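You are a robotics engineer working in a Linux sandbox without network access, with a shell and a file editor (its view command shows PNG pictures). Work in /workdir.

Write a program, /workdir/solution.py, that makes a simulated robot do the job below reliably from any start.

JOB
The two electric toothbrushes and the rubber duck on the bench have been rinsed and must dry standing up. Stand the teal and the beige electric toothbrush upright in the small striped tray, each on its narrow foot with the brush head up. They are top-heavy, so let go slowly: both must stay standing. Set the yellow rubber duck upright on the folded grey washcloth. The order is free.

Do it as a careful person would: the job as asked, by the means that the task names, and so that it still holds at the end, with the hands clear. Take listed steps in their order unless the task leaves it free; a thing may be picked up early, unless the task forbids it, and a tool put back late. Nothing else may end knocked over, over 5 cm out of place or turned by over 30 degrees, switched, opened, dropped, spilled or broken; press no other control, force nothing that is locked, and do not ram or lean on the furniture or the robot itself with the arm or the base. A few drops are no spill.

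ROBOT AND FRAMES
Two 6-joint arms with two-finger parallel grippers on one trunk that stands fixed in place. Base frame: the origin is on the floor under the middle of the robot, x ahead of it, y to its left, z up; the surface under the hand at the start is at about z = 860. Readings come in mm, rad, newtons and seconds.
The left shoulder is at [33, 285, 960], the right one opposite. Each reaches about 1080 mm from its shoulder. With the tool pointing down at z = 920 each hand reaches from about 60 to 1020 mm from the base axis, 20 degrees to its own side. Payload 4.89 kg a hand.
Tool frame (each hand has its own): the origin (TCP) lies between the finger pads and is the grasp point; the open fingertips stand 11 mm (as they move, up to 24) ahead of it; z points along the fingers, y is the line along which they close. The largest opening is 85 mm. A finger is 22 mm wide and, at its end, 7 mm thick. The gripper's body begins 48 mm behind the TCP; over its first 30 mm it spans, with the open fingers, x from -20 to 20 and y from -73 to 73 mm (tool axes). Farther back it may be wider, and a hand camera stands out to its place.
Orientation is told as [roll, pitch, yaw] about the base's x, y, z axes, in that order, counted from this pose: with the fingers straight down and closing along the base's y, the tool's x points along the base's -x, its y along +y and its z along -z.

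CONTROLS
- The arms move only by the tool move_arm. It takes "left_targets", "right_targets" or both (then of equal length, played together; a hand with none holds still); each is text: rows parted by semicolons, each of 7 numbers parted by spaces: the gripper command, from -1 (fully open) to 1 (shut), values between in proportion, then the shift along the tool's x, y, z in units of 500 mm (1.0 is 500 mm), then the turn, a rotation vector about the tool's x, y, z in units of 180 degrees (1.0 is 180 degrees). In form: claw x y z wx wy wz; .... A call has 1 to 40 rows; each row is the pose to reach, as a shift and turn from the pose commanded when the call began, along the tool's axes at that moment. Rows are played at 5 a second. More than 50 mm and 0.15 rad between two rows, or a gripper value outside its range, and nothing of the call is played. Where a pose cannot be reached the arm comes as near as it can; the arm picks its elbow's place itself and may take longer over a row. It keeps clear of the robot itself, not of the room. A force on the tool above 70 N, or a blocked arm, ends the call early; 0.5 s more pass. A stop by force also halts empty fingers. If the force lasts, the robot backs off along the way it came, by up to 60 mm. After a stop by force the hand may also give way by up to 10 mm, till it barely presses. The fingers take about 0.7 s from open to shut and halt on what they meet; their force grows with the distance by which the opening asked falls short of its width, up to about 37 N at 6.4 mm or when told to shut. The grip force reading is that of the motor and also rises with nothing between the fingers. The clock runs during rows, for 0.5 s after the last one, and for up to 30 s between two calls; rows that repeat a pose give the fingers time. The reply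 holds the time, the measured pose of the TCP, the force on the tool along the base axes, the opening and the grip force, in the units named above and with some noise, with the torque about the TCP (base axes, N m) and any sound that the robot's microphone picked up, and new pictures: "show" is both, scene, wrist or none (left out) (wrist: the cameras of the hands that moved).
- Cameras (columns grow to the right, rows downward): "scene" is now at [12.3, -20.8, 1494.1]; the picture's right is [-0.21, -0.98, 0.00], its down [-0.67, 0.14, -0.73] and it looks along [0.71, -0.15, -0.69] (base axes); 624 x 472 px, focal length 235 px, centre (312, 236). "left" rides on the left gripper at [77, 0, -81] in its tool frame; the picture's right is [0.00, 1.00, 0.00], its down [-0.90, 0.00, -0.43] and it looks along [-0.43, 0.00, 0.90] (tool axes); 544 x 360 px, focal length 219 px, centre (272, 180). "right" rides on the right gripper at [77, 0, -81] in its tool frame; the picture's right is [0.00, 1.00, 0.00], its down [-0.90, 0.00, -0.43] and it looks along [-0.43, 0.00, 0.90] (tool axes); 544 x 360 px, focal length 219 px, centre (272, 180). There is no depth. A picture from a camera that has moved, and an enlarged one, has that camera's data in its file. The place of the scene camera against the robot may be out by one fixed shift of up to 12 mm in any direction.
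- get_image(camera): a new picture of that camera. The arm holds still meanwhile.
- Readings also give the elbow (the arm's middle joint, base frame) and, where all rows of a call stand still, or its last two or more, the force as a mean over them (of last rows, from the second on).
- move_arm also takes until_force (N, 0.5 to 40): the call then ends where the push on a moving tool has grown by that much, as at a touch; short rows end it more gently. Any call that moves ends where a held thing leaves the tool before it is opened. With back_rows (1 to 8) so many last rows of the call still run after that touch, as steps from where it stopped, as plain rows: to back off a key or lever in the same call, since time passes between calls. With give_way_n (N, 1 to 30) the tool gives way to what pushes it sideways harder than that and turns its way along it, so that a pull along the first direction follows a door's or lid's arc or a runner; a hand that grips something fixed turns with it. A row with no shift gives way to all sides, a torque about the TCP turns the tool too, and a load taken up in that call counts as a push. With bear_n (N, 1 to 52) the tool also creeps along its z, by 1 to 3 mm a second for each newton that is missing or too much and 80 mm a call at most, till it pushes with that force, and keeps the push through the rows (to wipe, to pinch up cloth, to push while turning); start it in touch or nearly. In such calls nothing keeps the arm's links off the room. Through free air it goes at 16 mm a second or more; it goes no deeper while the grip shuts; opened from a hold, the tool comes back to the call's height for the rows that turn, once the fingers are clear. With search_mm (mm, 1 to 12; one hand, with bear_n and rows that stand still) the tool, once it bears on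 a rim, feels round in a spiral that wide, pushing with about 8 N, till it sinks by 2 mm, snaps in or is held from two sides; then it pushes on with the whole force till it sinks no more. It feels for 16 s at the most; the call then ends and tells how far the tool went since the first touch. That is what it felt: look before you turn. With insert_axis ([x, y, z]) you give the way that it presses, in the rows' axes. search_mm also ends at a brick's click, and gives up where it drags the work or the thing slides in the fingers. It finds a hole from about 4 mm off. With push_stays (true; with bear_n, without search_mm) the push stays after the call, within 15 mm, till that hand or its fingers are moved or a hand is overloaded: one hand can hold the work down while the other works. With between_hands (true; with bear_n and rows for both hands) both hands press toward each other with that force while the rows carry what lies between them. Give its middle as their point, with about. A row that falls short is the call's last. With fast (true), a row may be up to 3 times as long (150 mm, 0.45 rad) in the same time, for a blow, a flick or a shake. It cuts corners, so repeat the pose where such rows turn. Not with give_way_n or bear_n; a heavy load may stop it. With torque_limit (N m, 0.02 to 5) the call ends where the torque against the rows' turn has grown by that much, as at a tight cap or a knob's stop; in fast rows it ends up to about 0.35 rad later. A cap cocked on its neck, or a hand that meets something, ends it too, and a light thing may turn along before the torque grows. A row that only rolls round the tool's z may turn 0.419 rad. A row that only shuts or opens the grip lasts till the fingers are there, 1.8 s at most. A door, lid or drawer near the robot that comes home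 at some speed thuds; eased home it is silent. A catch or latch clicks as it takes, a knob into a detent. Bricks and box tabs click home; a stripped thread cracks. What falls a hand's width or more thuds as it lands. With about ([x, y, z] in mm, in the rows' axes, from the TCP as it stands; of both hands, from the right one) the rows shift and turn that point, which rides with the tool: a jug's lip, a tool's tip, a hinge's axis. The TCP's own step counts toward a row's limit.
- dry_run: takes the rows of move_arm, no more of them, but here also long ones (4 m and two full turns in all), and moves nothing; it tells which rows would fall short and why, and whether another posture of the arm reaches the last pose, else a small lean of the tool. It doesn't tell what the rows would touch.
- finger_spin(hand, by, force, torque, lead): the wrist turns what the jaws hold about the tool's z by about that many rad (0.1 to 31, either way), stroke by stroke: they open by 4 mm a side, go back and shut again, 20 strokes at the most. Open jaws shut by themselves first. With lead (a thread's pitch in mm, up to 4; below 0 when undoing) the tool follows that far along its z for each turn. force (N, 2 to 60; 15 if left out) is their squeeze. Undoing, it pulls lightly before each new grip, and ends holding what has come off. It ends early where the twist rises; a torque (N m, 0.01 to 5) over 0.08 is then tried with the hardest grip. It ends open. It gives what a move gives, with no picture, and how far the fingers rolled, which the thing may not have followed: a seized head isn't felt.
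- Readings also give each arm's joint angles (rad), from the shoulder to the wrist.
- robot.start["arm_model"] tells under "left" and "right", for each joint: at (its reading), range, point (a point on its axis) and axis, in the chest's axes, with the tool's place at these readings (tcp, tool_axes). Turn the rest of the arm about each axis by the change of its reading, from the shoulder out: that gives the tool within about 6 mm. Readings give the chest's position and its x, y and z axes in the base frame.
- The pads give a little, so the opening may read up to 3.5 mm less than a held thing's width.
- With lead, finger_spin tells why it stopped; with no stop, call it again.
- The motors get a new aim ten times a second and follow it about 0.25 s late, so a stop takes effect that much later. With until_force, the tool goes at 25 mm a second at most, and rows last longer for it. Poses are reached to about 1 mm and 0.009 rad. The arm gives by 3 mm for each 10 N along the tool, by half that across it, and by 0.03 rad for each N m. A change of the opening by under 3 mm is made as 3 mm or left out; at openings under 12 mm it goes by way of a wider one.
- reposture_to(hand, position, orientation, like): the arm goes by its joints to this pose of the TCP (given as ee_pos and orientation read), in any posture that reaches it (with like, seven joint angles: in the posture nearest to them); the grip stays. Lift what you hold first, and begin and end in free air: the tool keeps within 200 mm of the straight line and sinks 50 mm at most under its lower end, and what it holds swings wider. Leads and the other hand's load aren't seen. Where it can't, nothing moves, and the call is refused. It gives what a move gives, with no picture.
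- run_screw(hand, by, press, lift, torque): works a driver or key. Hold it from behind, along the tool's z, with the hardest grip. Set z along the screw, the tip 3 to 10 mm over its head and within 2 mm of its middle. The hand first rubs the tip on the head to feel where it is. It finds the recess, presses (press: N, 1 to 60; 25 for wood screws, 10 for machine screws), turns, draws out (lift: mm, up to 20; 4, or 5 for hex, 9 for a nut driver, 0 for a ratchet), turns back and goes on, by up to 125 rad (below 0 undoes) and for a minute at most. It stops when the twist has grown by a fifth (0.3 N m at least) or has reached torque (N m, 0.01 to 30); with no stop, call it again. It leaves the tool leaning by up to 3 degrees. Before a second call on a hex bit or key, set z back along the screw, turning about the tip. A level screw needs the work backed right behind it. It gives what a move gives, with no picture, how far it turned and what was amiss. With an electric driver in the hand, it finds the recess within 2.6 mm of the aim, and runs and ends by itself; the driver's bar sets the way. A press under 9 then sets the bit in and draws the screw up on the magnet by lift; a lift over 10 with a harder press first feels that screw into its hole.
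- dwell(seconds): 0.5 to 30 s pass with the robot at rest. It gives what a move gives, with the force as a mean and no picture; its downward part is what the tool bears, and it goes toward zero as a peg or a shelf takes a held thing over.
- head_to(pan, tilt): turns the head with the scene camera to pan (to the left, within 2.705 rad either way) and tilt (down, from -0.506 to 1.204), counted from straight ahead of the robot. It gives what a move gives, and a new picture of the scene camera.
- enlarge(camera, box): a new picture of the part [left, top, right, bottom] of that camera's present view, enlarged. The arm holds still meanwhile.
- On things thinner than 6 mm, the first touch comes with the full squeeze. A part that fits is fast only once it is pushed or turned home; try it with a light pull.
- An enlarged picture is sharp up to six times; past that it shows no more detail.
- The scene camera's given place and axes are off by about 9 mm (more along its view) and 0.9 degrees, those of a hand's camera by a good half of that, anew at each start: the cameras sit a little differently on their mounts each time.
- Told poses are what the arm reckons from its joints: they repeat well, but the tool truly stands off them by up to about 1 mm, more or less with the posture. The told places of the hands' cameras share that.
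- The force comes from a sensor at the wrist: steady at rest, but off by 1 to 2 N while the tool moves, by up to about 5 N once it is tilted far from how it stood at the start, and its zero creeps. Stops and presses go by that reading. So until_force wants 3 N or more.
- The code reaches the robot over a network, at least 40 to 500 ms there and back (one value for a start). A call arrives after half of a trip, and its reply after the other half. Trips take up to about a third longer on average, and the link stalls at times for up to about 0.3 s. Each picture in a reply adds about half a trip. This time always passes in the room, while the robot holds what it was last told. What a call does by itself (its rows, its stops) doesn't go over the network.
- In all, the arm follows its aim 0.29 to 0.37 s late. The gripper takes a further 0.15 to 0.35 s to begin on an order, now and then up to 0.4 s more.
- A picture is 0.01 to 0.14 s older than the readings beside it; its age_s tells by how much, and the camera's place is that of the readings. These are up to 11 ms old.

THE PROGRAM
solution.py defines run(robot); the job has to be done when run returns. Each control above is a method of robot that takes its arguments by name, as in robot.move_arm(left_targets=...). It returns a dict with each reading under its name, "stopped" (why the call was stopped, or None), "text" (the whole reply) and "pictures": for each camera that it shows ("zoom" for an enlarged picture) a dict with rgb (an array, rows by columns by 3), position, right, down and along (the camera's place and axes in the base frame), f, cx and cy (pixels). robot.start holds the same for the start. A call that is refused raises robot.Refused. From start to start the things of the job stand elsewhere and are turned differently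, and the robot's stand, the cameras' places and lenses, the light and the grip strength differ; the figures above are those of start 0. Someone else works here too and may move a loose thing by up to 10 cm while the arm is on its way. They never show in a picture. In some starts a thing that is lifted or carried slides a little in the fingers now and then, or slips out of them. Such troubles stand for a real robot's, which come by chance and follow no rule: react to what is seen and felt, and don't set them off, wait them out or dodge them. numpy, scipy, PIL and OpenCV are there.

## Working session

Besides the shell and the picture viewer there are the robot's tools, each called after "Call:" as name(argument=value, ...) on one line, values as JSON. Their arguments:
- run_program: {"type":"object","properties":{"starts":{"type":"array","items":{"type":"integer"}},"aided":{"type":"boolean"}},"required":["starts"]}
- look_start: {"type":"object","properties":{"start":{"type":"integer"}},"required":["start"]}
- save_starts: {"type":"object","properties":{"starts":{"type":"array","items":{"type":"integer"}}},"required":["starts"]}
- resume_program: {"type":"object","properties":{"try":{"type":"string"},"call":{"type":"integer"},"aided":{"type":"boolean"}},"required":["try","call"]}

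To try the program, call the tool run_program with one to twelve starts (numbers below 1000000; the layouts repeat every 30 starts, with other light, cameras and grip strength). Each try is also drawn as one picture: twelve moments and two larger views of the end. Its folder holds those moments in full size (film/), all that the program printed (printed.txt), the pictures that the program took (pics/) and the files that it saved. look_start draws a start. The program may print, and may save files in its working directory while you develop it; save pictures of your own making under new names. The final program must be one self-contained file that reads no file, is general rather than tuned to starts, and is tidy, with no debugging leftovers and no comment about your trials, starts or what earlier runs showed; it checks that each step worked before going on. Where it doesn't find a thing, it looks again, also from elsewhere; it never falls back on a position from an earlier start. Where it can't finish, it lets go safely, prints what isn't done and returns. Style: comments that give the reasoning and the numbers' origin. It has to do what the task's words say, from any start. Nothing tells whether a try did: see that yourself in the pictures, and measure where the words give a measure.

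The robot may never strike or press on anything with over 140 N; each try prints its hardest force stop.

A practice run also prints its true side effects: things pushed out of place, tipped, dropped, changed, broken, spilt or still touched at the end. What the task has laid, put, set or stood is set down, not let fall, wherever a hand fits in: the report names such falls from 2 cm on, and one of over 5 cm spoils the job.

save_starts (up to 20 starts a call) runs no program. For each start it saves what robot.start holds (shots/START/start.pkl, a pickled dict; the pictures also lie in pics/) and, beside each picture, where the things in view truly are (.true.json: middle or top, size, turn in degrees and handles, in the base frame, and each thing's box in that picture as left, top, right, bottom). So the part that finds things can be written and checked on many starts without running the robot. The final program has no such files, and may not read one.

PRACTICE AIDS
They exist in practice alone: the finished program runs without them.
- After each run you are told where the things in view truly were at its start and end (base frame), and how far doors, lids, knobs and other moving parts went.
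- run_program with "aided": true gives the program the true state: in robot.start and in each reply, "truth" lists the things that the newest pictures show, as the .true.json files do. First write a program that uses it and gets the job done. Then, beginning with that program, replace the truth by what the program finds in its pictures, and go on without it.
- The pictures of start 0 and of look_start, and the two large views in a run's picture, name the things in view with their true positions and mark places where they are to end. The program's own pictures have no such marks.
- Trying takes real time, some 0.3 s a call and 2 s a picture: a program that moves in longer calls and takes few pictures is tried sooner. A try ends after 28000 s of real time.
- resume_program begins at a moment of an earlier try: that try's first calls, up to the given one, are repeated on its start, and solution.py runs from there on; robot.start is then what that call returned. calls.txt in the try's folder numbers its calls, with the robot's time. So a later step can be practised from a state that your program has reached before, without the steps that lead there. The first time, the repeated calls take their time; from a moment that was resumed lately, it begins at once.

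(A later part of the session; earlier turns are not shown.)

```bash
cd /workdir && cat src/e_plan.py
```

```text
# ---------------------------------------------------------------------------------------------
# Choosing grips and ways
# ---------------------------------------------------------------------------------------------

LIFT = 40.0             # carried this high, a thing clears the tray's rim by 10 mm and has not far to fall
HIGH = BENCH + 290      # a hand that points down here passes 40 mm over a standing brush
# In the tray's corners, 13 mm from two walls, two feet stand as far apart as is safe: 79 mm.
SLOTS = box((-34, 34), (-20, 20), (TRAY_FLOOR - BENCH,))
# Costs count millimetres of missing room; a part that would overlap another by 8 mm is too tight.
COMFORTABLE, TOO_TIGHT = 35.0, 160.0

# held: the thing's pose in the tool's frame; width: the thing's, between the pads; hover: the shift
# to where the hand has a last look round; final: whether the thing can be put in its place so.
Grip = namedtuple("Grip", "cost held width opening hover final arm", defaults=[None])

# Where a brush is held, as (cost, distance from the foot, width).  Best is 72 mm, as near the centre
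# of weight as the power key at 105 mm allows.  The ends only serve to free a brush that has fallen.
MIDDLE_HOLDS = ((0, 72, 28), (14, 58, 28))
END_HOLDS = ((20, 133, 26), (20, 36, 28), (25, 14, 29), (35, 168, 11))


def brush_grips(pose):
    """The ways to take a brush: its axis 12 mm ahead of the TCP, so that the fingertips stay off the bench.

    To stand it up, the hand leans toward the head by 30 to 40 degrees: with the brush upright it
    then points down by as much, which keeps its camera and wrist clear of the tray and the bench.
    """
    foot, axis = pose[0], pose[1][:, 2]
    standing = axis[2] > 0.7
    ways = [(40 - lean, hold, lean, 0, True) for lean in (40, 35, 30) for hold in MIDDLE_HOLDS]
    if not standing:
        ways += [(abs(lean) / 3, hold, lean, roll, False)
                 for lean in (0, -30, 30) for roll in (0, 180) for hold in MIDDLE_HOLDS + END_HOLDS]
    for toward in [heading(angle) for angle in range(-80, 81, 20)] if standing else [-UP]:
        toward = unit(toward - axis * (toward @ axis))
        across = np.cross(axis, toward)
        for (cost, (extra, along, width), lean, roll, final), spare in itertools.product(ways, (16, 8)):
            rotation = turn(across, lean) @ np.column_stack([-axis, across, toward]) @ turn(UP, roll)
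            held = compose(inverse((foot + along * axis - 12 * rotation[:, 2], rotation)), pose)
            hover = -90 * rotation[:, 2] if standing else 70 * UP
            yield Grip(cost + extra + 16 - spare, held, width, width + 2 * spare, hover, final)


def duck_grips(pose):
    """The same for the duck: from above, with the fingertips on its wings, 26 mm over its base."""
    for side, skew, height in itertools.product((0, 180), (0, -12, 12), (37, 43)):
        rotation = turn(UP, bearing(pose[1][:, 0]) + side + skew) @ FINGERS_DOWN
        cost = abs(skew) + 2 * (height - 37) + abs(bearing(-rotation[:, 0])) / 30
        held = compose(inverse((pose[0] + height * UP, rotation)), pose)
        yield Grip(cost, held, width=68, opening=FULL_OPENING, hover=100 * UP, final=True)


def stood(held, base, degrees):
    """The tool's pose that stands the held thing upright on that point, the hand facing that way."""
    rotation = swing(held[1][:, 2], UP)
    rotation = turn(UP, degrees + 90 - bearing(rotation[:, 1])) @ rotation
    return base - rotation @ held[0], rotation


def backed_off(tool):
    """Where the hand goes after letting go: straight back along its fingers."""
    return shifted(tool, -100 * tool[1][:, 2])


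class Planner:
    """Weighs moves by reach and by the room that they leave, for the bench as it is now."""

    def __init__(self, bench, arms):
        self.bench, self.arms = bench, arms
        # Pictures from above don't tell heights; most things are about as high as they are wide.
        heights = (2 * CELL * ndimage.distance_transform_edt(bench.cluttered)).clip(0, 150)
        columns = [CELLS[heights >= z] + z * UP for z in range(10, 151, 12)]
        self.clutter = cKDTree(np.concatenate([*columns, np.zeros((1, 3))]))
        self.brink = cKDTree(np.concatenate([CELLS[~bench.on_bench], np.zeros((1, 3))])[:, :2])

    def cost(self, arm, waypoints, opening, target=None, held=None):
        """0 for a move with room to spare, more the tighter it is, and infinite if it can't be made.

        The target is no obstacle; with `held` it rides in the hand.
        """
        poses = [waypoints[0], *glide(waypoints, held[0] if held else np.zeros(3), 20, 10)]
        links = arm.link_balls(poses[1:])
        if links is None:
            return np.inf
        riding = [HAND_BALLS, finger_balls(opening)]
        if held:
            riding.append(np.column_stack([place(held, target.balls[:, :3]), target.balls[:, 3]]))
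        riding = np.concatenate(riding)
        moving = np.array([place(pose, riding[:, :3]) for pose in poses])
        lowest = min((moving[:, :len(HAND_BALLS), 2] - HAND_BALLS[:, 3]).min(), (links[:, 2] - links[:, 3]).min())
        if lowest < BENCH + 15:
            return np.inf
        centres = np.concatenate([*moving, links[:, :3]])
        radii = np.append(np.tile(riding[:, 3], len(poses)), links[:, 3])
        # Clutter is known only roughly, so its cost is capped; the things of the job are known to a few mm.
        cost = 2 * np.clip(6 - (self.clutter.query(centres, distance_upper_bound=70)[0] - radii).min(), 0, 12)
        for thing in self.bench.things:
            if thing is not target and thing.pose is not None:
                gap = (thing.distances(centres) - radii).min()
                if thing.on_end:
                    gap -= 12                   # the lightest touch topples a standing brush
                cost += max(12 - gap, 0) + 10 * max(2 - gap, 0)
        return cost

    def snag_cost(self, tool):
        """Makes the hand try another way where one has failed."""
        return 50 * sum(np.linalg.norm(tool[0] - snag) < 20 for snag in self.bench.snags)

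    def route(self, arm, start, goal, opening):
        """(cost beyond that of its ends, waypoints) for the empty hand: straight, or else with one detour."""
        low, rotation = min(start, goal, key=lambda pose: pose[0][2])
        detours = [(low * [1, 1, 0] + offset, turned @ rotation)
                   for offset in box((0, -130, 130), (0, -130, 130), (min(low[2] + 70, HIGH), HIGH))
                   for turned in (np.eye(3), swing(rotation[:, 2], -UP))]
        detours.sort(key=lambda via: np.linalg.norm(via[0] - start[0]) + np.linalg.norm(via[0] - goal[0]))
        least = max(min(self.cost(arm, [end, end], opening), TOO_TIGHT) for end in (start, goal))
        best = (np.inf, [goal])
        for waypoints in [[goal]] + [[via, goal] for via in detours]:
            best = min(best, (self.cost(arm, [start, *waypoints], opening) - least, waypoints), key=itemgetter(0))
            if best[0] < 1:
                break
        return best

    def approach_cost(self, grip, pose):
        hover = shifted(compose(pose, inverse(grip.held)), grip.hover)
        return grip.cost + self.route(grip.arm, grip.arm.aim, hover, grip.opening)[0]

    def grips(self, thing, pose, final):
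        """The grips that can be had on the thing in that pose, best first."""
        grips = []
        for grip in (duck_grips if thing is self.bench.duck else brush_grips)(pose):
            tool = compose(pose, inverse(grip.held))
            for arm in self.arms if grip.final or not final else ():
                cost = self.cost(arm, [tool, shifted(tool, 1.1 * grip.hover)], grip.opening, thing)
                cost += grip.cost + np.linalg.norm(tool[0] - arm.root) / 50 + self.snag_cost(tool)
                if cost < TOO_TIGHT:
                    grips.append(grip._replace(cost=cost, arm=arm))
        return sorted(grips, key=itemgetter(0))

    def landings(self, grip, thing, start):
        """The poses of the tool that stand the thing in its place, each with a cost."""
        home, outward = self.bench.home_of(thing), grip.arm.outward
        if thing is self.bench.duck:
            now = bearing(-start[1][:, 0])
            return [(abs(change) / 10, stood(grip.held, at_height(home.centre, CLOTH_TOP), now + change))
                    for change in range(-90, 91, 30)]
        # Best is the far corner from the other brush, or from the side on which that one still lies,
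        # with the hand coming in from its own side by 40 degrees.
        other = next(brush for brush in self.bench.brushes if brush is not thing)
        away = np.array([0, outward, 0])
        if other.pose is not None:
            away = unit((home.centre - other.centre) * [self.bench.is_home(other), 1, 0])
        return [(abs(angle + 40 * outward) / 5 + (40 - (slot - home.centre) @ away) / 2,
                 stood(grip.held, slot, angle))
                for slot in place(home.pose, SLOTS) for angle in range(-100, 101, 20)]

    def delivery(self, grip, thing, start):
        """(cost, a pose 70 mm short of the goal from which to look at it, the pose that sets the thing down)."""
        arm, held = grip.arm, grip.held
        best = (TOO_TIGHT, None, None)
        for cost, down in sorted(self.landings(grip, thing, start), key=itemgetter(0)):
            if cost >= best[0]:
                break
            over = shifted(down, thing.clearance * UP)
            cost += self.cost(arm, [down, backed_off(down)], thing.release[-1], thing) + self.snag_cost(over) / 4
            stages = [shifted(over, 70 * heading(bearing(over[1][:, 0]) + angle)) for angle in thing.lookouts]
            bases = np.array([place(stage, held[0]) for stage in stages])
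            ways = np.linalg.norm(bases - place(start, held[0]), axis=1)
            # What slips out near the edge of the bench may fall to the floor.
            extras = (ways - ways.min()) / 20 + (120 - self.brink.query(bases[:, :2])[0]).clip(0) / 8
            for extra, stage in sorted(zip(extras, stages), key=itemgetter(0)):
                if cost + extra < best[0]:
                    extra += self.cost(arm, [start, stage, over], grip.width, thing, held)
                    best = min(best, (cost + extra + self.snag_cost(stage) / 4, stage, down), key=itemgetter(0))
        return best

    def direct(self, thing, pose, limit=TOO_TIGHT):
        """(cost, grip) of the best grip with which the thing can go from that pose to its place."""
        best, tried = (limit, None), set()
        for grip in self.grips(thing, pose, final=True):
            kind = (grip.arm, round(grip.held[1][2, 2], 2))     # the way to the goal hangs on arm and lean only
            if grip.cost < best[0] - 10 and kind not in tried:
                tried.add(kind)
                lifted = shifted(compose(pose, inverse(grip.held)), LIFT * UP)
                total = self.approach_cost(grip, pose) + self.delivery(grip, thing, lifted)[0]
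                best = min(best, (total, grip), key=itemgetter(0))
        return best

    def free_poses(self, thing):
        """Poses in which the thing would rest on bare bench with room for the fingers, nearest first."""
        shifts = box(np.arange(-240, 241, 20), np.arange(-240, 241, 20), (0,))
        others = [other for other in self.bench.things if other is not thing and other.pose is not None]
        poses = []
        for angle in (bearing(thing.axis), *range(-90, 91, 30)):
            rotation, turned = thing.levelled(angle), angle_between(thing.axis, heading(angle))
            origins = at_height(thing.centre, thing.resting) + shifts - rotation @ thing.middle
            centres = (origins[:, None] + thing.balls[:, :3] @ rotation.T).reshape(-1, 3)
            # An open finger takes 18 mm beside the thing.  Clutter is mapped too large, with its shadows.
            room = [self.clutter.query(centres)[0] + 15, self.brink.query(centres[:, :2])[0] - 12]
            room += [other.distances(centres) for other in others]
            room = (np.min(room, 0).reshape(len(shifts), -1) - thing.balls[:, 3]).min(1)
            costs = np.linalg.norm(shifts, axis=1) + 3 * turned + 4 * (40 - room).clip(0)
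            poses += [(cost, (origin, rotation)) for cost, origin in zip(costs[room > 18], origins[room > 18])]
        return [pose for _, pose in sorted(poses, key=itemgetter(0))]

    def carrying_cost(self, grip, thing, pose):
        """The cost of lifting the thing over to that pose, beyond that of the tight spot where it lies."""
        ends = [compose(end, inverse(grip.held)) for end in (thing.pose, pose)]
        height = max(end[0][2] for end in ends) + LIFT
        lifted, over = ((at_height(end[0], height), end[1]) for end in ends)
        whole, at_outset = (self.cost(grip.arm, way, grip.opening, thing, grip.held)
                            for way in ([lifted, over, ends[1]], [lifted, lifted]))
        return whole - min(at_outset, 3 * TOO_TIGHT)

    def relay(self, thing):
        """(cost, grip, pose): how to take the thing and where to lay it so that it can then be had well.

        The cost is that of the tighter of the two trips, and a fifth of the other's.
        """
        grips = self.grips(thing, thing.pose, final=False)[:12]
        costs = [self.approach_cost(grip, thing.pose) for grip in grips]
        best = (TOO_TIGHT, None, None)
        for count, pose in enumerate(self.free_poses(thing)[:400] if grips else ()):
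            if best[0] < COMFORTABLE + count / 3:       # the longer the search, the less choosy
                break
            first, chosen = best[0], None
            for cost, grip in zip(costs, grips):
                if cost < first and (total := cost + self.carrying_cost(grip, thing, pose)) < first:
                    first, chosen = total, grip
            if chosen and self.grips(thing, shifted(pose, [20, 0, 0]), final=True):     # with reach to spare
                second = self.direct(thing, pose, best[0])[0]
                best = min(best, (max(first, second) + min(first, second) / 5, chosen, pose), key=itemgetter(0))
        return best
```

```bash
cd /workdir && cat src/f_job.py src/y_dev.py src/z_duck.py build.py data.py show.py
```

```text
# ---------------------------------------------------------------------------------------------
# The job
# ---------------------------------------------------------------------------------------------

TRIES = 12      # for each thing: a relay, a thing that was moved and a slip take one each, a dead end four
# How to feel, as (force in N that counts as a touch, step a row).  The force reading of a moving tool is
# off by up to 2 N, and a stop takes effect two rows late; so the last millimetres go slowest.
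APPROACH, LOWERING, TOUCHDOWN = (6.0, 20.0), (4.0, 4.0), (3.5, 1.0)


class Job:
    """Puts one thing after the other in its place, and begins anew with a look whenever a step fails."""

    def __init__(self, robot):
        self.link = Link(robot)
        self.arms = [Arm(self.link, "left"), Arm(self.link, "right")]
        self.bench = Bench(self.link, self.arms)
        self.checked = set()        # things that a hand's camera has seen standing free in their place

    @property
    def planner(self):
        return Planner(self.bench, self.arms)

    def run(self):
        # The duck goes first, so that nothing has to be carried past standing brushes.
        tries = {thing: 0 for thing in (self.bench.duck, *self.bench.brushes)}
        while True:
            self.attempt(self.step_back_and_look)
            self.checked = {thing for thing in self.checked if self.bench.is_home(thing)}
            waiting = [thing for thing in tries if thing not in self.checked and tries[thing] < TRIES]
            if not waiting:
                break
            thing = min(waiting, key=lambda thing: tries[thing] // 4)   # another thing may be in its way
            setback = self.attempt(self.put_away, thing)
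            tries[thing] += 4 if isinstance(setback, DeadEnd) else 1
        for thing in tries:
            if thing not in self.checked:
                print(f"Not done: the {thing.name} does not stand {self.bench.home_of(thing).where}.")

    @staticmethod
    def attempt(step, *arguments):
        """Runs the step.  Returns the setback that ended it, or None."""
        try:
            step(*arguments)
        except Setback as setback:
            print(f"Setback: {setback}.")
            return setback
        return None

    def park(self, arm):
        arm.asked_opening = FULL_OPENING
        if np.linalg.norm(arm.aim[0] - arm.rest[0]) > 10:
            arm.travel(self.planner.route(arm, arm.aim, arm.rest, FULL_OPENING)[1], step=45)

    def go(self, arm, goal):
        """Moves an empty hand.  Only one arm is ever over the bench."""
        self.park(next(other for other in self.arms if other is not arm))
        cost, waypoints = self.planner.route(arm, arm.aim, goal, arm.asked_opening)
        if cost > TOO_TIGHT:
            raise Setback(f"the {arm.side} hand has no clear way")
        arm.travel(waypoints, step=45)

    def step_back_and_look(self):
        for arm in self.arms:
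            self.park(arm)
        self.bench.survey()

    def look_down_on(self, point):
        """Looks from high up, and a little from the side so that a standing brush shows its length."""
        arm = min(self.arms, key=lambda arm: np.linalg.norm(point - arm.root))
        out = at_height(point - arm.root, 0) + [0, 100 * arm.outward, 0]
        out *= min(1, 730 / np.linalg.norm(out))                # as far as the arm reaches at that height
        self.go(arm, (at_height(arm.root + out, HIGH), FINGERS_DOWN))
        view = self.bench.hand_view(arm)
        return arm, view, self.bench.recognise([view], within=MOVED_AT_MOST)

    def inspect(self, thing):
        """Finds the thing and its place, from elsewhere if the head did not, and measures it from near by."""
        needed = (thing, self.bench.home_of(thing))
        for x, y in itertools.product((700, 520), (0, -250, -500, 250, 450)):   # views that cover all in reach
            if any(one.pose is None for one in needed):
                self.look_down_on(np.array([x, y, BENCH]))
        for one in needed:
            if one.pose is None:
                raise DeadEnd(f"the {one.name} is nowhere to be seen")
        arm, view, missing = self.look_down_on(thing.centre)
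        if thing in missing:
            thing.pose = None
            raise Setback(f"the {thing.name} is not where it seemed to be")
        if not (self.bench.is_home(thing) or thing.on_end):
            self.gauge(arm, view, thing)

    def gauge(self, arm, view, thing):
        """Finds exactly how the thing lies.  If it may rest on something, that takes a second point of view."""
        def close_up(view):
            around = thing.points[:, None] + box((-20, 20), (-20, 20), (-20, 20))
            return self.bench.close_view(arm, view, place(thing.pose, around.reshape(-1, 3)))

        first = close_up(view)
        thing.lay_flat(first)
        if self.bench.lies_free(thing):
            return
        # From 140 mm apart and 330 mm over it, each mm by which the views differ is 2.4 mm of height.
        asides = [shifted(arm.aim, 140 * heading(bearing(thing.axis) + angle))
                  for angle in (90, -90, 50, -50, 130, -130)]
        planner = self.planner
        arm.travel([min(asides, key=lambda aside: planner.cost(arm, [arm.aim, aside], arm.asked_opening))])
        thing.triangulate([first, close_up(self.bench.hand_view(arm))])
        if thing.centre[2] < thing.resting + 4:
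            thing.lay_flat(first)

    def put_away(self, thing):
        """One trip: to the thing's place, or else to a stopover where it can be taken better."""
        self.inspect(thing)
        if self.bench.is_home(thing):
            self.checked.add(thing)
            return
        planner = self.planner
        cost, grip = planner.direct(thing, thing.pose)
        stopover = None
        if grip is None or grip.cost > COMFORTABLE:
            relay_cost, relay_grip, pose = planner.relay(thing)
            if grip is None or relay_cost < cost - 20:          # a second trip has to gain real room
                grip, stopover = relay_grip, pose
        if grip is None:
            raise DeadEnd(f"there is no room to take the {thing.name}")
        arm = grip.arm
        arm.asked_opening = grip.opening
        self.go(arm, shifted(compose(thing.pose, inverse(grip.held)), grip.hover))
        load = Load(self.bench, thing, grip)
        try:
            load.take()
            if stopover:
                load.lay_down(stopover)
            else:
                self.deliver(load)
        except Setback:
            load.give_up()
            raise
        if not stopover:
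            self.confirm(arm, thing)

    def deliver(self, load):
        """Carries the thing over its place, making sure twice that this has not been moved, and sets it down."""
        arm, thing, home = load.arm, load.thing, self.bench.home_of(load.thing)
        for _ in range(5):
            _, stage, down = self.planner.delivery(load.grip._replace(held=load.held), thing, arm.aim)
            if down is None:
                raise Setback(f"there is no room to set the {thing.name} down")
            spot = place(inverse(home.pose), place(down, load.held[0]))
            load.carry(stage)
            if not self.still_there(home, arm, self.bench.hand_view(arm)):
                continue
            load.carry(load.upright_on(place(home.pose, spot) + thing.clearance * UP))
            view = self.bench.hand_view(arm)
            if self.still_there(home, arm, view):
                load.set_down(place(home.pose, spot), view)
                return
        raise Setback(f"the {home.name} is out of sight or does not stay in one place")

    def still_there(self, home, arm, view):
        """Whether the tray or the cloth is seen where it was; if so, the old and the new pose are averaged."""
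        self.check_placed(view)
        self.bench.hide_in_front(view, home)
        pose = home.relocate(view)
        if pose is None:
            self.bench.snags.append(arm.aim[0])
            return False
        shift = pose[0] - home.pose[0]
        twist = Rotation.from_matrix(pose[1] @ home.pose[1].T).as_rotvec(degrees=True)
        stayed = np.linalg.norm(shift) < 14 and np.linalg.norm(twist) < 14      # twice what two pictures differ
        home.pose = home.nudged(home.pose, shift / 2, twist / 2) if stayed else pose
        return stayed

    def check_placed(self, view):
        """Makes sure that what has been put in its place is still there, as far as this view shows it."""
        for thing in self.checked:
            own_view = view.copy()
            self.bench.hide_in_front(own_view, thing)
            if thing.gone(own_view):
                thing.pose = None
                raise Setback(f"the {thing.name} no longer stands in its place")

    def confirm(self, arm, thing):
        """Gives the thing time to rock or fall, and sees whether it stands where it was left."""
        self.link.call("dwell", seconds=1.0)
        view = self.bench.hand_view(arm)
        self.check_placed(view)
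        self.bench.hide_in_front(view, thing)
        pose = thing.follow(view)
        if pose is None or np.linalg.norm(pose[0] - thing.pose[0]) > 20:
            thing.pose = None
            raise Setback(f"the {thing.name} did not stay standing")
        self.checked.add(thing)


class Load:
    """One thing on its way through one hand: from the last look before the grip till it is let go."""

    def __init__(self, bench, thing, grip):
        self.bench, self.thing, self.grip, self.arm = bench, thing, grip, grip.arm
        self.held = None                # its pose in the tool's frame while it is held
        self.origin = thing.pose
        self.way_out = self.arm.aim

    def holds(self):
        """Whether the opening fits the thing: the pads give by up to 3.5 mm, and the duck's wings are rounded."""
        miss = abs(self.arm.opening + 1 - self.grip.width)
        return self.arm.asked_opening == 0 and miss < max(3.5, self.grip.width / 8)

    def take(self):
        """Aims anew from the hover, goes down by feel, and shuts only if the thing lies between the fingers."""
        arm, thing, grip = self.arm, self.thing, self.grip
        tool = compose(thing.pose, inverse(grip.held))
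        for _ in range(4):
            self.origin = thing.pose = self.bench.track(thing, self.bench.hand_view(arm))
            aimed, tool = tool, compose(thing.pose, inverse(grip.held))
            if np.linalg.norm(tool[0] - arm.aim[0]) < 5:        # the pads centre it from that far
                break
            self.way_out = shifted(tool, grip.hover)
            arm.travel([shifted(aimed, 0.65 * grip.hover), shifted(tool, 0.65 * grip.hover)])
            if arm.feel(tool, *APPROACH):
                self.bench.snags.append(tool[0])
                raise Setback(f"the fingers met something beside the {thing.name}")
        else:
            raise Setback(f"the {thing.name} does not stay in one place")
        arm.grip(grip.width + 10, grip.width + 5, 0)    # by steps, so that the first pad does not flick it
        if not self.holds():
            raise Setback(f"the fingers shut to {arm.opening:.0f} mm, which is not the {thing.name}")
        self.held = compose(inverse(arm.pose), thing.pose)
        self.carry(shifted(arm.aim, LIFT * UP), step=15)

    def check_hold(self):
        if not self.holds():
            raise Setback(f"the {self.thing.name} slipped out")
        self.thing.pose = compose(self.arm.pose, self.held)

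    def carry(self, pose, step=25):
        self.way_out = None
        self.arm.travel([pose], pivot=self.held[0], step=step)
        self.check_hold()

    def lower(self, pose, force, step):
        """Creeps toward the pose and tells whether the thing touched something on the way."""
        touched = self.arm.feel(pose, force, step)
        self.check_hold()
        return touched

    def upright_on(self, base):
        """The tool's pose nearest to the present one that has the thing upright on that point."""
        return stood(self.held, base, bearing(self.arm.aim[1][:, 1]) - 90)

    def measure(self, view):
        """Finds how the brush sits between the pads, where it may have sagged, turned or slid."""
        brush = self.thing
        lower_half = place(brush.pose, loft((-4, 16, 16, 0), (74, 16, 16, 0)))
        close = self.bench.close_view(self.arm, view, lower_half)
        self.bench.hide_in_front(close, brush)
        close.position, close.axes = compose(inverse(self.arm.pose), (close.position, close.axes))
        for _ in range(2):      # the pads leave it free only in their own plane, the tool's x and z
            self.held = brush.snap(close, self.held, (3, 1.5, 3, 0.5, 4, 0.5))

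    def set_down(self, base, view):
        """Stands the thing on that point.  A brush stays standing if it leans by less than 9 degrees."""
        if self.thing is self.bench.duck:
            self.lower(self.upright_on(base), *LOWERING)    # the cloth is too soft to be felt: the height decides
        else:
            self.measure(view)
            self.carry(self.upright_on(base + self.thing.clearance * UP))
            if self.lower(self.upright_on(base + 9 * UP), *LOWERING):
                raise Setback(f"the {self.thing.name} caught on its way into the tray")
            if not self.lower(self.upright_on(base - 10 * UP), *TOUCHDOWN):
                raise Setback(f"the {self.thing.name} found no floor")
        self.let_go(backed_off(self.arm.aim))

    def lay_down(self, pose):
        """Lays the thing on the bench.  It is never pressed down, as a brush may lie on its power key."""
        tool = compose(pose, inverse(self.held))
        self.carry((at_height(tool[0], max(tool[0][2] + LIFT, self.arm.aim[0][2])), tool[1]))
        if not self.lower(shifted(tool, 12 * UP), *LOWERING):
            self.lower(shifted(tool, 1.5 * UP), *TOUCHDOWN)
        self.let_go(shifted(self.arm.aim, 80 * UP))

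    def let_go(self, way_out):
        """Opens by the smallest steps that the gripper makes, so that the thing settles between the pads."""
        self.held, self.way_out = None, way_out
        self.arm.grip(*self.thing.release)
        self.arm.travel([way_out], step=15)

    def give_up(self):
        """Puts back what is still held; else opens and leaves without sweeping over what has fallen."""
        arm = self.arm
        if self.held and self.holds():
            try:
                rise = max(BENCH + LIFT - place(arm.pose, self.held[0])[2], 1)
                self.carry(shifted(arm.aim, rise * UP), step=10)
                self.lay_down(self.origin)
                return
            except Setback as setback:
                print(f"Setback: {setback}.")
            if self.held and self.holds():
                arm.feel(shifted(arm.aim, -2 * LIFT * UP), *TOUCHDOWN)
        if self.held:
            self.thing.pose = None
        if arm.asked_opening == 0:
            arm.grip(*self.thing.release)
        arm.play(glide([arm.aim, self.way_out or shifted(arm.aim, 80 * UP)], step=20))


def run(robot):
    Job(robot).run()


# ======================= DEV ONLY =======================
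import pickle, builtins, sys, time, traceback
LOG=[]; DEV={}
def log(*a):
    with open('log.txt','a') as f: builtins.print(*a,file=f)
def print(*a): log('#',DEV['spy'].n,*a); builtins.print(str(a[0])[:90])
def parse(truth,prev):
    out={}
    hs=[np.array(t['centre']) for t in truth if t['name']=='toothbrush head']
    bs=[t for t in truth if t['name']=='electric toothbrush']
    for i,t in enumerate(bs):
        c=np.array(t['centre'])
        if len(bs)==2: name=('beige','teal')[i]
        elif 'teal' in prev and 'beige' in prev: name=min(('beige','teal'),key=lambda k:np.linalg.norm(prev[k][0]-c))
        else: name='teal' if c[1]>130 else 'beige'
        h=[h for h in hs if abs(np.linalg.norm(h-c)-111.5)<3]
        if h: ax=unit(h[0]-c)
        elif t['tilt']<5: ax=UP
        elif name in prev and np.linalg.norm(prev[name][0]-c)<6: ax=prev[name][1]
        else: ax=heading(t['yaw']-90)*np.sin(np.radians(t['tilt']))+UP*np.cos(np.radians(t['tilt']))
        out[name]=(c,ax,t['tilt'],bool(h))
    for t in truth:
        k={'rubber duck':'duck','folded washcloth':'cloth','striped tray':'tray','trinket tray':'tray'}.get(t['name'])
        if t['name']=='trinket tray': out.setdefault(k,(at_height(t.get('centre') or t['top'],875),t['yaw'],0))
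        elif k: out[k]=(np.array(t['centre']),t['yaw'],t['tilt'])
    return out
class Spy:
    def __init__(s,robot): s.r=robot; s.start=robot.start; s.Refused=robot.Refused; s.n=0; s.state=dict(robot.start); s.W=parse(robot.start.get('truth') or [],{})
    def __getattr__(s,name):
        def f(**kw):
            r=getattr(s.r,name)(**kw); s.n+=1; s.state.update(r)
            if r.get('stopped'): log('   #',s.n,'STOP',r['stopped'][:90])
            for l in r['text'].split('\n'):
                if 'heard' in l: log('   #',s.n,l)
            s.W.update(parse(r.get('truth') or [],s.W))
            fr=sys._getframe(1); names=[]; thing=''
            while fr:
                if fr.f_code.co_name not in('call','f','g','run','attempt','hand_view','enlarged','put_away','<listcomp>') and 'self' in fr.f_locals: names.append(fr.f_code.co_name)
                if fr.f_code.co_name=='put_away': thing=key(fr.f_locals['thing'])
                if fr.f_code.co_name=='run': break
                fr=fr.f_back
            for c,p in (r.get('pictures') or {}).items():
                job=DEV.get('job')
                LOG.append(dict(n=s.n,tag=thing+':'+'/'.join(names[::-1]),name=c,src=kw.get('camera',c),cam={k:v for k,v in p.items() if k!='rgb'},truth=r.get('truth'),belief={key(t):t.pose for t in job.bench.things} if job else {},state={k:v for k,v in s.state.items() if k not in('pictures','truth','text','arm_model')}))
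            return r
        return f
def key(t): return {'rubber':'duck','striped':'tray','washcloth':'cloth'}.get(t.name.split()[0],t.name.split()[0])
def errs(*things):
    W=DEV['spy'].W; out=[]
    for t in things:
        k=key(t)
        if t.pose is None: out.append(k+' NONE')
        elif k not in W: out.append(f'{k} @{t.centre.round()}'+(f' up{t.axis[2]:.2f} b{bearing(t.axis):.0f}' if k in('teal','beige') else ''))
        elif k in('teal','beige'): out.append(f'{k} {(t.centre-W[k][0]).round()} {angle_between(t.axis,W[k][1]):.1f}')
        else:
            m=dict(duck=360,tray=180,cloth=180)[k]; out.append(f'{k} {(t.pose[0]+dict(duck=37.5,tray=15,cloth=10.5)[k]*UP-W[k][0]).round()} {(bearing(t.pose[1][:,0])-W[k][1]+m/2)%m-m/2:.0f}')
    return ' | '.join(out).replace('. ',' ').replace('.]',']').replace('  ',' ')
def wrap(cls,name,report):
    old=getattr(cls,name)
    def g(self,*a,**k):
        t=time.process_time(); r=old(self,*a,**k); log(DEV['spy'].n,cls.__name__[0]+'.'+name,'%.1fs'%(time.process_time()-t),report(self,r,*a)); return r
    setattr(cls,name,g)
gs=lambda g: g and f'{g.arm.side} cost {g.cost:.0f} lean {np.degrees(np.arcsin(-g.held[1][2,2].clip(-1,1))):.0f} open {g.opening} s {inverse(g.held)[0][2]+12*g.held[1][2,2]:.0f}'
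wrap(Bench,'survey',lambda s,r:errs(*s.things))
wrap(Job,'look_down_on',lambda s,r,p:errs(*s.bench.things)+' missing '+str([key(t) for t in r[2]]))
wrap(Thing,'triangulate',lambda s,r,v:errs(s)+' z %.0f'%s.centre[2])
wrap(Job,'gauge',lambda s,r,a,v,b:errs(b)+' z %.0f'%b.centre[2])
wrap(Planner,'relay',lambda s,r,t:f'{r[0]:.0f} {gs(r[1])} {r[2] and (place(r[2],t.middle)-t.centre).round()} {r[2] and round(bearing(r[2][1][:,2]))}')
wrap(Load,'take',lambda s,r:gs(s.grip)+f' opening {s.arm.opening}')
wrap(Load,'measure',lambda s,r,v:errs(s.thing)+' -> '+(s.check_hold() or errs(s.thing)))
wrap(Job,'still_there',lambda s,r,h,a,v:errs(h)+f' {r}')
wrap(Load,'let_go',lambda s,r,w:f'{s.thing.pose[0].round(1)} heading {bearing(s.arm.aim[1][:,1])-90:.0f}')
wrap(Job,'confirm',lambda s,r,a,t:errs(t))
def run(robot):
    np.set_printoptions(precision=1,suppress=True)
    DEV['spy']=spy=Spy(robot)
    try:
        DEV['job']=job=Job(spy); log('start',errs(*job.bench.things),list(job.bench.mounts))
        if 'prelude' in globals(): prelude(job,spy)
        job.run(); log('END t',spy.state['time'],{k:(v[0],v[2]) for k,v in spy.W.items()})
    except Exception: log(traceback.format_exc()); builtins.print(traceback.format_exc()[-400:])
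    finally: pickle.dump(LOG,open('log.pkl','wb'))
def prelude(job,spy):
    import random
    rnd=random.Random(int(spy.start['left_ee_pos'][0]*10))
    state=dict(n=0)
    old=Load.set_down
    def set_down(self,base,view):
        if key(self.thing)=='duck' and state['n']<3:
            state['n']+=1; arm=self.arm; c=job.bench.cloth
            for _ in range(50):
                a=rnd.uniform(0,360); d=heading(a); d=d/max(abs(d[0])/55,abs(d[1])/49); d=d+unit(d)*rnd.uniform(-5,25)
                p=place(c.pose,d)
                if p[0]>560 and p[0]<c.centre[0]+30: break
            self.carry(self.upright_on(at_height(p,CLOTH_TOP+19))); arm.grip(85,85,85,85,85,85,85,85,85,85); arm.asked_opening=85; spy.get_image(camera=arm.side)
            log('DROP',d.round(),spy.W.get('duck')); raise Setback('staged drop')
        old(self,base,view)
    Load.set_down=set_down
    job.bench.brushes_=job.bench.brushes
    oldp=Job.put_away
    def put_away(self,thing):
        if key(thing)!='duck': raise DeadEnd('skip')
        oldp(self,thing)
    Job.put_away=put_away
    globals()['print']=lambda *a:log('#',DEV['spy'].n,*a)
import sys
parts=['a_head','b1_view','b2_things','c_arm','d_bench','e_plan','f_job']+sys.argv[1:]
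open('/workdir/solution.py','w').write('\n\n\n'.join(open(f'/workdir/src/{p}.py').read().strip('\n') for p in parts)+'\n')
import pickle,glob,os,re,json,cv2,numpy as np
exec(open('src/a_head.py').read())
def parse(truth,prev):
    out={}
    hs=[np.array(t['centre']) for t in truth if t['name']=='toothbrush head']
    bs=[t for t in truth if t['name']=='electric toothbrush']
    for i,t in enumerate(bs):
        c=np.array(t['centre'])
        if len(bs)==2: name=('beige','teal')[i]
        elif 'teal' in prev and 'beige' in prev: name=min(('beige','teal'),key=lambda k:np.linalg.norm(prev[k][0]-c))
        else: name='teal' if c[1]>130 else 'beige'
        h=[h for h in hs if abs(np.linalg.norm(h-c)-111.5)<3]
        if h: ax=unit(h[0]-c)
        elif t['tilt']<5: ax=UP
        elif name in prev and np.linalg.norm(prev[name][0]-c)<6: ax=prev[name][1]
        else: ax=heading(t['yaw']-90)*np.sin(np.radians(t['tilt']))+UP*np.cos(np.radians(t['tilt']))
        out[name]=(c,ax,t['tilt'],bool(h))
    for t in truth:
        k={'rubber duck':'duck','folded washcloth':'cloth','striped tray':'tray','trinket tray':'tray'}.get(t['name'])
        if t['name']=='trinket tray': out.setdefault(k,(at_height(t.get('centre') or t['top'],875),t['yaw'],0))
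        elif k: out[k]=(np.array(t['centre']),t['yaw'],t['tilt'])
    return out
def load(pattern,tag='.'):
    for d in sorted(glob.glob(pattern)):
        if not os.path.exists(d+'/log.pkl'): continue
        L=pickle.load(open(d+'/log.pkl','rb'))
        fs=[f for f in sorted(glob.glob(d+'/pics/*.png')) if not os.path.basename(f).startswith('000')]
        assert len(fs)==len(L),(d,len(fs),len(L))
        W={}
        for e,f in zip(L,fs):
            e['T']=parse(e['truth'] or [],W); W.update(e['T']); e['W']=dict(W); e['file']=f; e['run']=d
            if re.search(tag,e['tag']):
                e['cam']['rgb']=cv2.imread(f)[:,:,::-1].copy(); yield e
def starts(cams=('left','right','scene')):
    for d in sorted(glob.glob('shots/*'),key=lambda s:int(s.split('/')[1])):
        S=pickle.load(open(d+'/start.pkl','rb')); W={}
        for c in ('scene','left','right'):
            T=parse(json.load(open(f'{d}/pics/000_{c}.true.json'))['things'],W)
            for k in('teal','beige'):
                if k in T: T[k]=(T[k][0],unit(np.array([1,0,.03])),88,True)
            W.update(T)
            if c in cams: yield dict(cam=S['pictures'][c],T=T,W=dict(W),state=S,src=c,name=c,run=d,tag='start',file=f'{d}/pics/000_{c}.png')
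def proj(c,P):
    d=np.asarray(P,float)-c['position']; w=d@c['along']
    return np.stack([c['cx']+c['f']*(d@c['right'])/w,c['cy']+c['f']*(d@c['down'])/w],-1)
def toolpose(e):
    s=e['state']; h=e['src']
    return np.array(s[h+'_ee_pos']),Rotation.from_euler('xyz',s[h+'_orientation']).as_matrix()@FINGERS_DOWN
_CAL={}; _HUE={}; FIX=[True]
def calib(e):
    k=(e['run'],e['src'])
    if k not in _CAL:
        if e['tag']=='start': c=e['cam']; T=toolpose(e)
        else:
            c=json.load(open(f"{e['run']}/pics/000_{e['src']}.json")); c={a:np.array(b) for a,b in c.items()}; c['rgb']=cv2.imread(f"{e['run']}/pics/000_{e['src']}.png")[:,:,::-1]
            Te=toolpose(e); ax=lambda c:np.column_stack([c['right'],c['down'],c['along']])
            T=compose((c['position'],ax(c)),compose(inverse((e['cam']['position'],ax(e['cam']))),Te))
        v0=G['View'](c); _CAL[k]=G['mount_correction'](v0,T,85.2)[0]; _HUE[k]=v0.wood_hue
    return _CAL[k]
G={}
def view(e):
    hue=(0,0)
    if e['src']!='scene' and FIX[0]: calib(e); hue=_HUE[(e['run'],e['src'])]
    v=G['View'](e['cam'],G['box'](np.arange(580,1000,20),np.arange(-800,800,20),(860,)) if e['src']!='scene' else np.zeros((0,3)),hue)
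    if e['src']!='scene':
        T=toolpose(e); G['remount'](v,T,calib(e)); v.hide([place(T,s) for s in G['finger_solids'](e['state'][e['src']+'_opening'])])
    return v
# show.py RUN n1,n2.. [scale] : picture + class map with the belief held when it was taken
from t_find import *
from t_cls import cmap
ims=[]
for spec in sys.argv[2:]:
    run,ns=spec.split(':')
    for e in load('runs/'+run):
        if str(e['n']) in ns.split(','):
            v=view(e); F={k:p for k,p in e['belief'].items() if p is not None}; print(e['n'],e['tag'],e['file'])
            ims+=[v.rgb[:,:,::-1].astype(np.uint8),draw(v,F,cmap(v))]
mont(ims,'v/a.png',4,float(sys.argv[1]))
```

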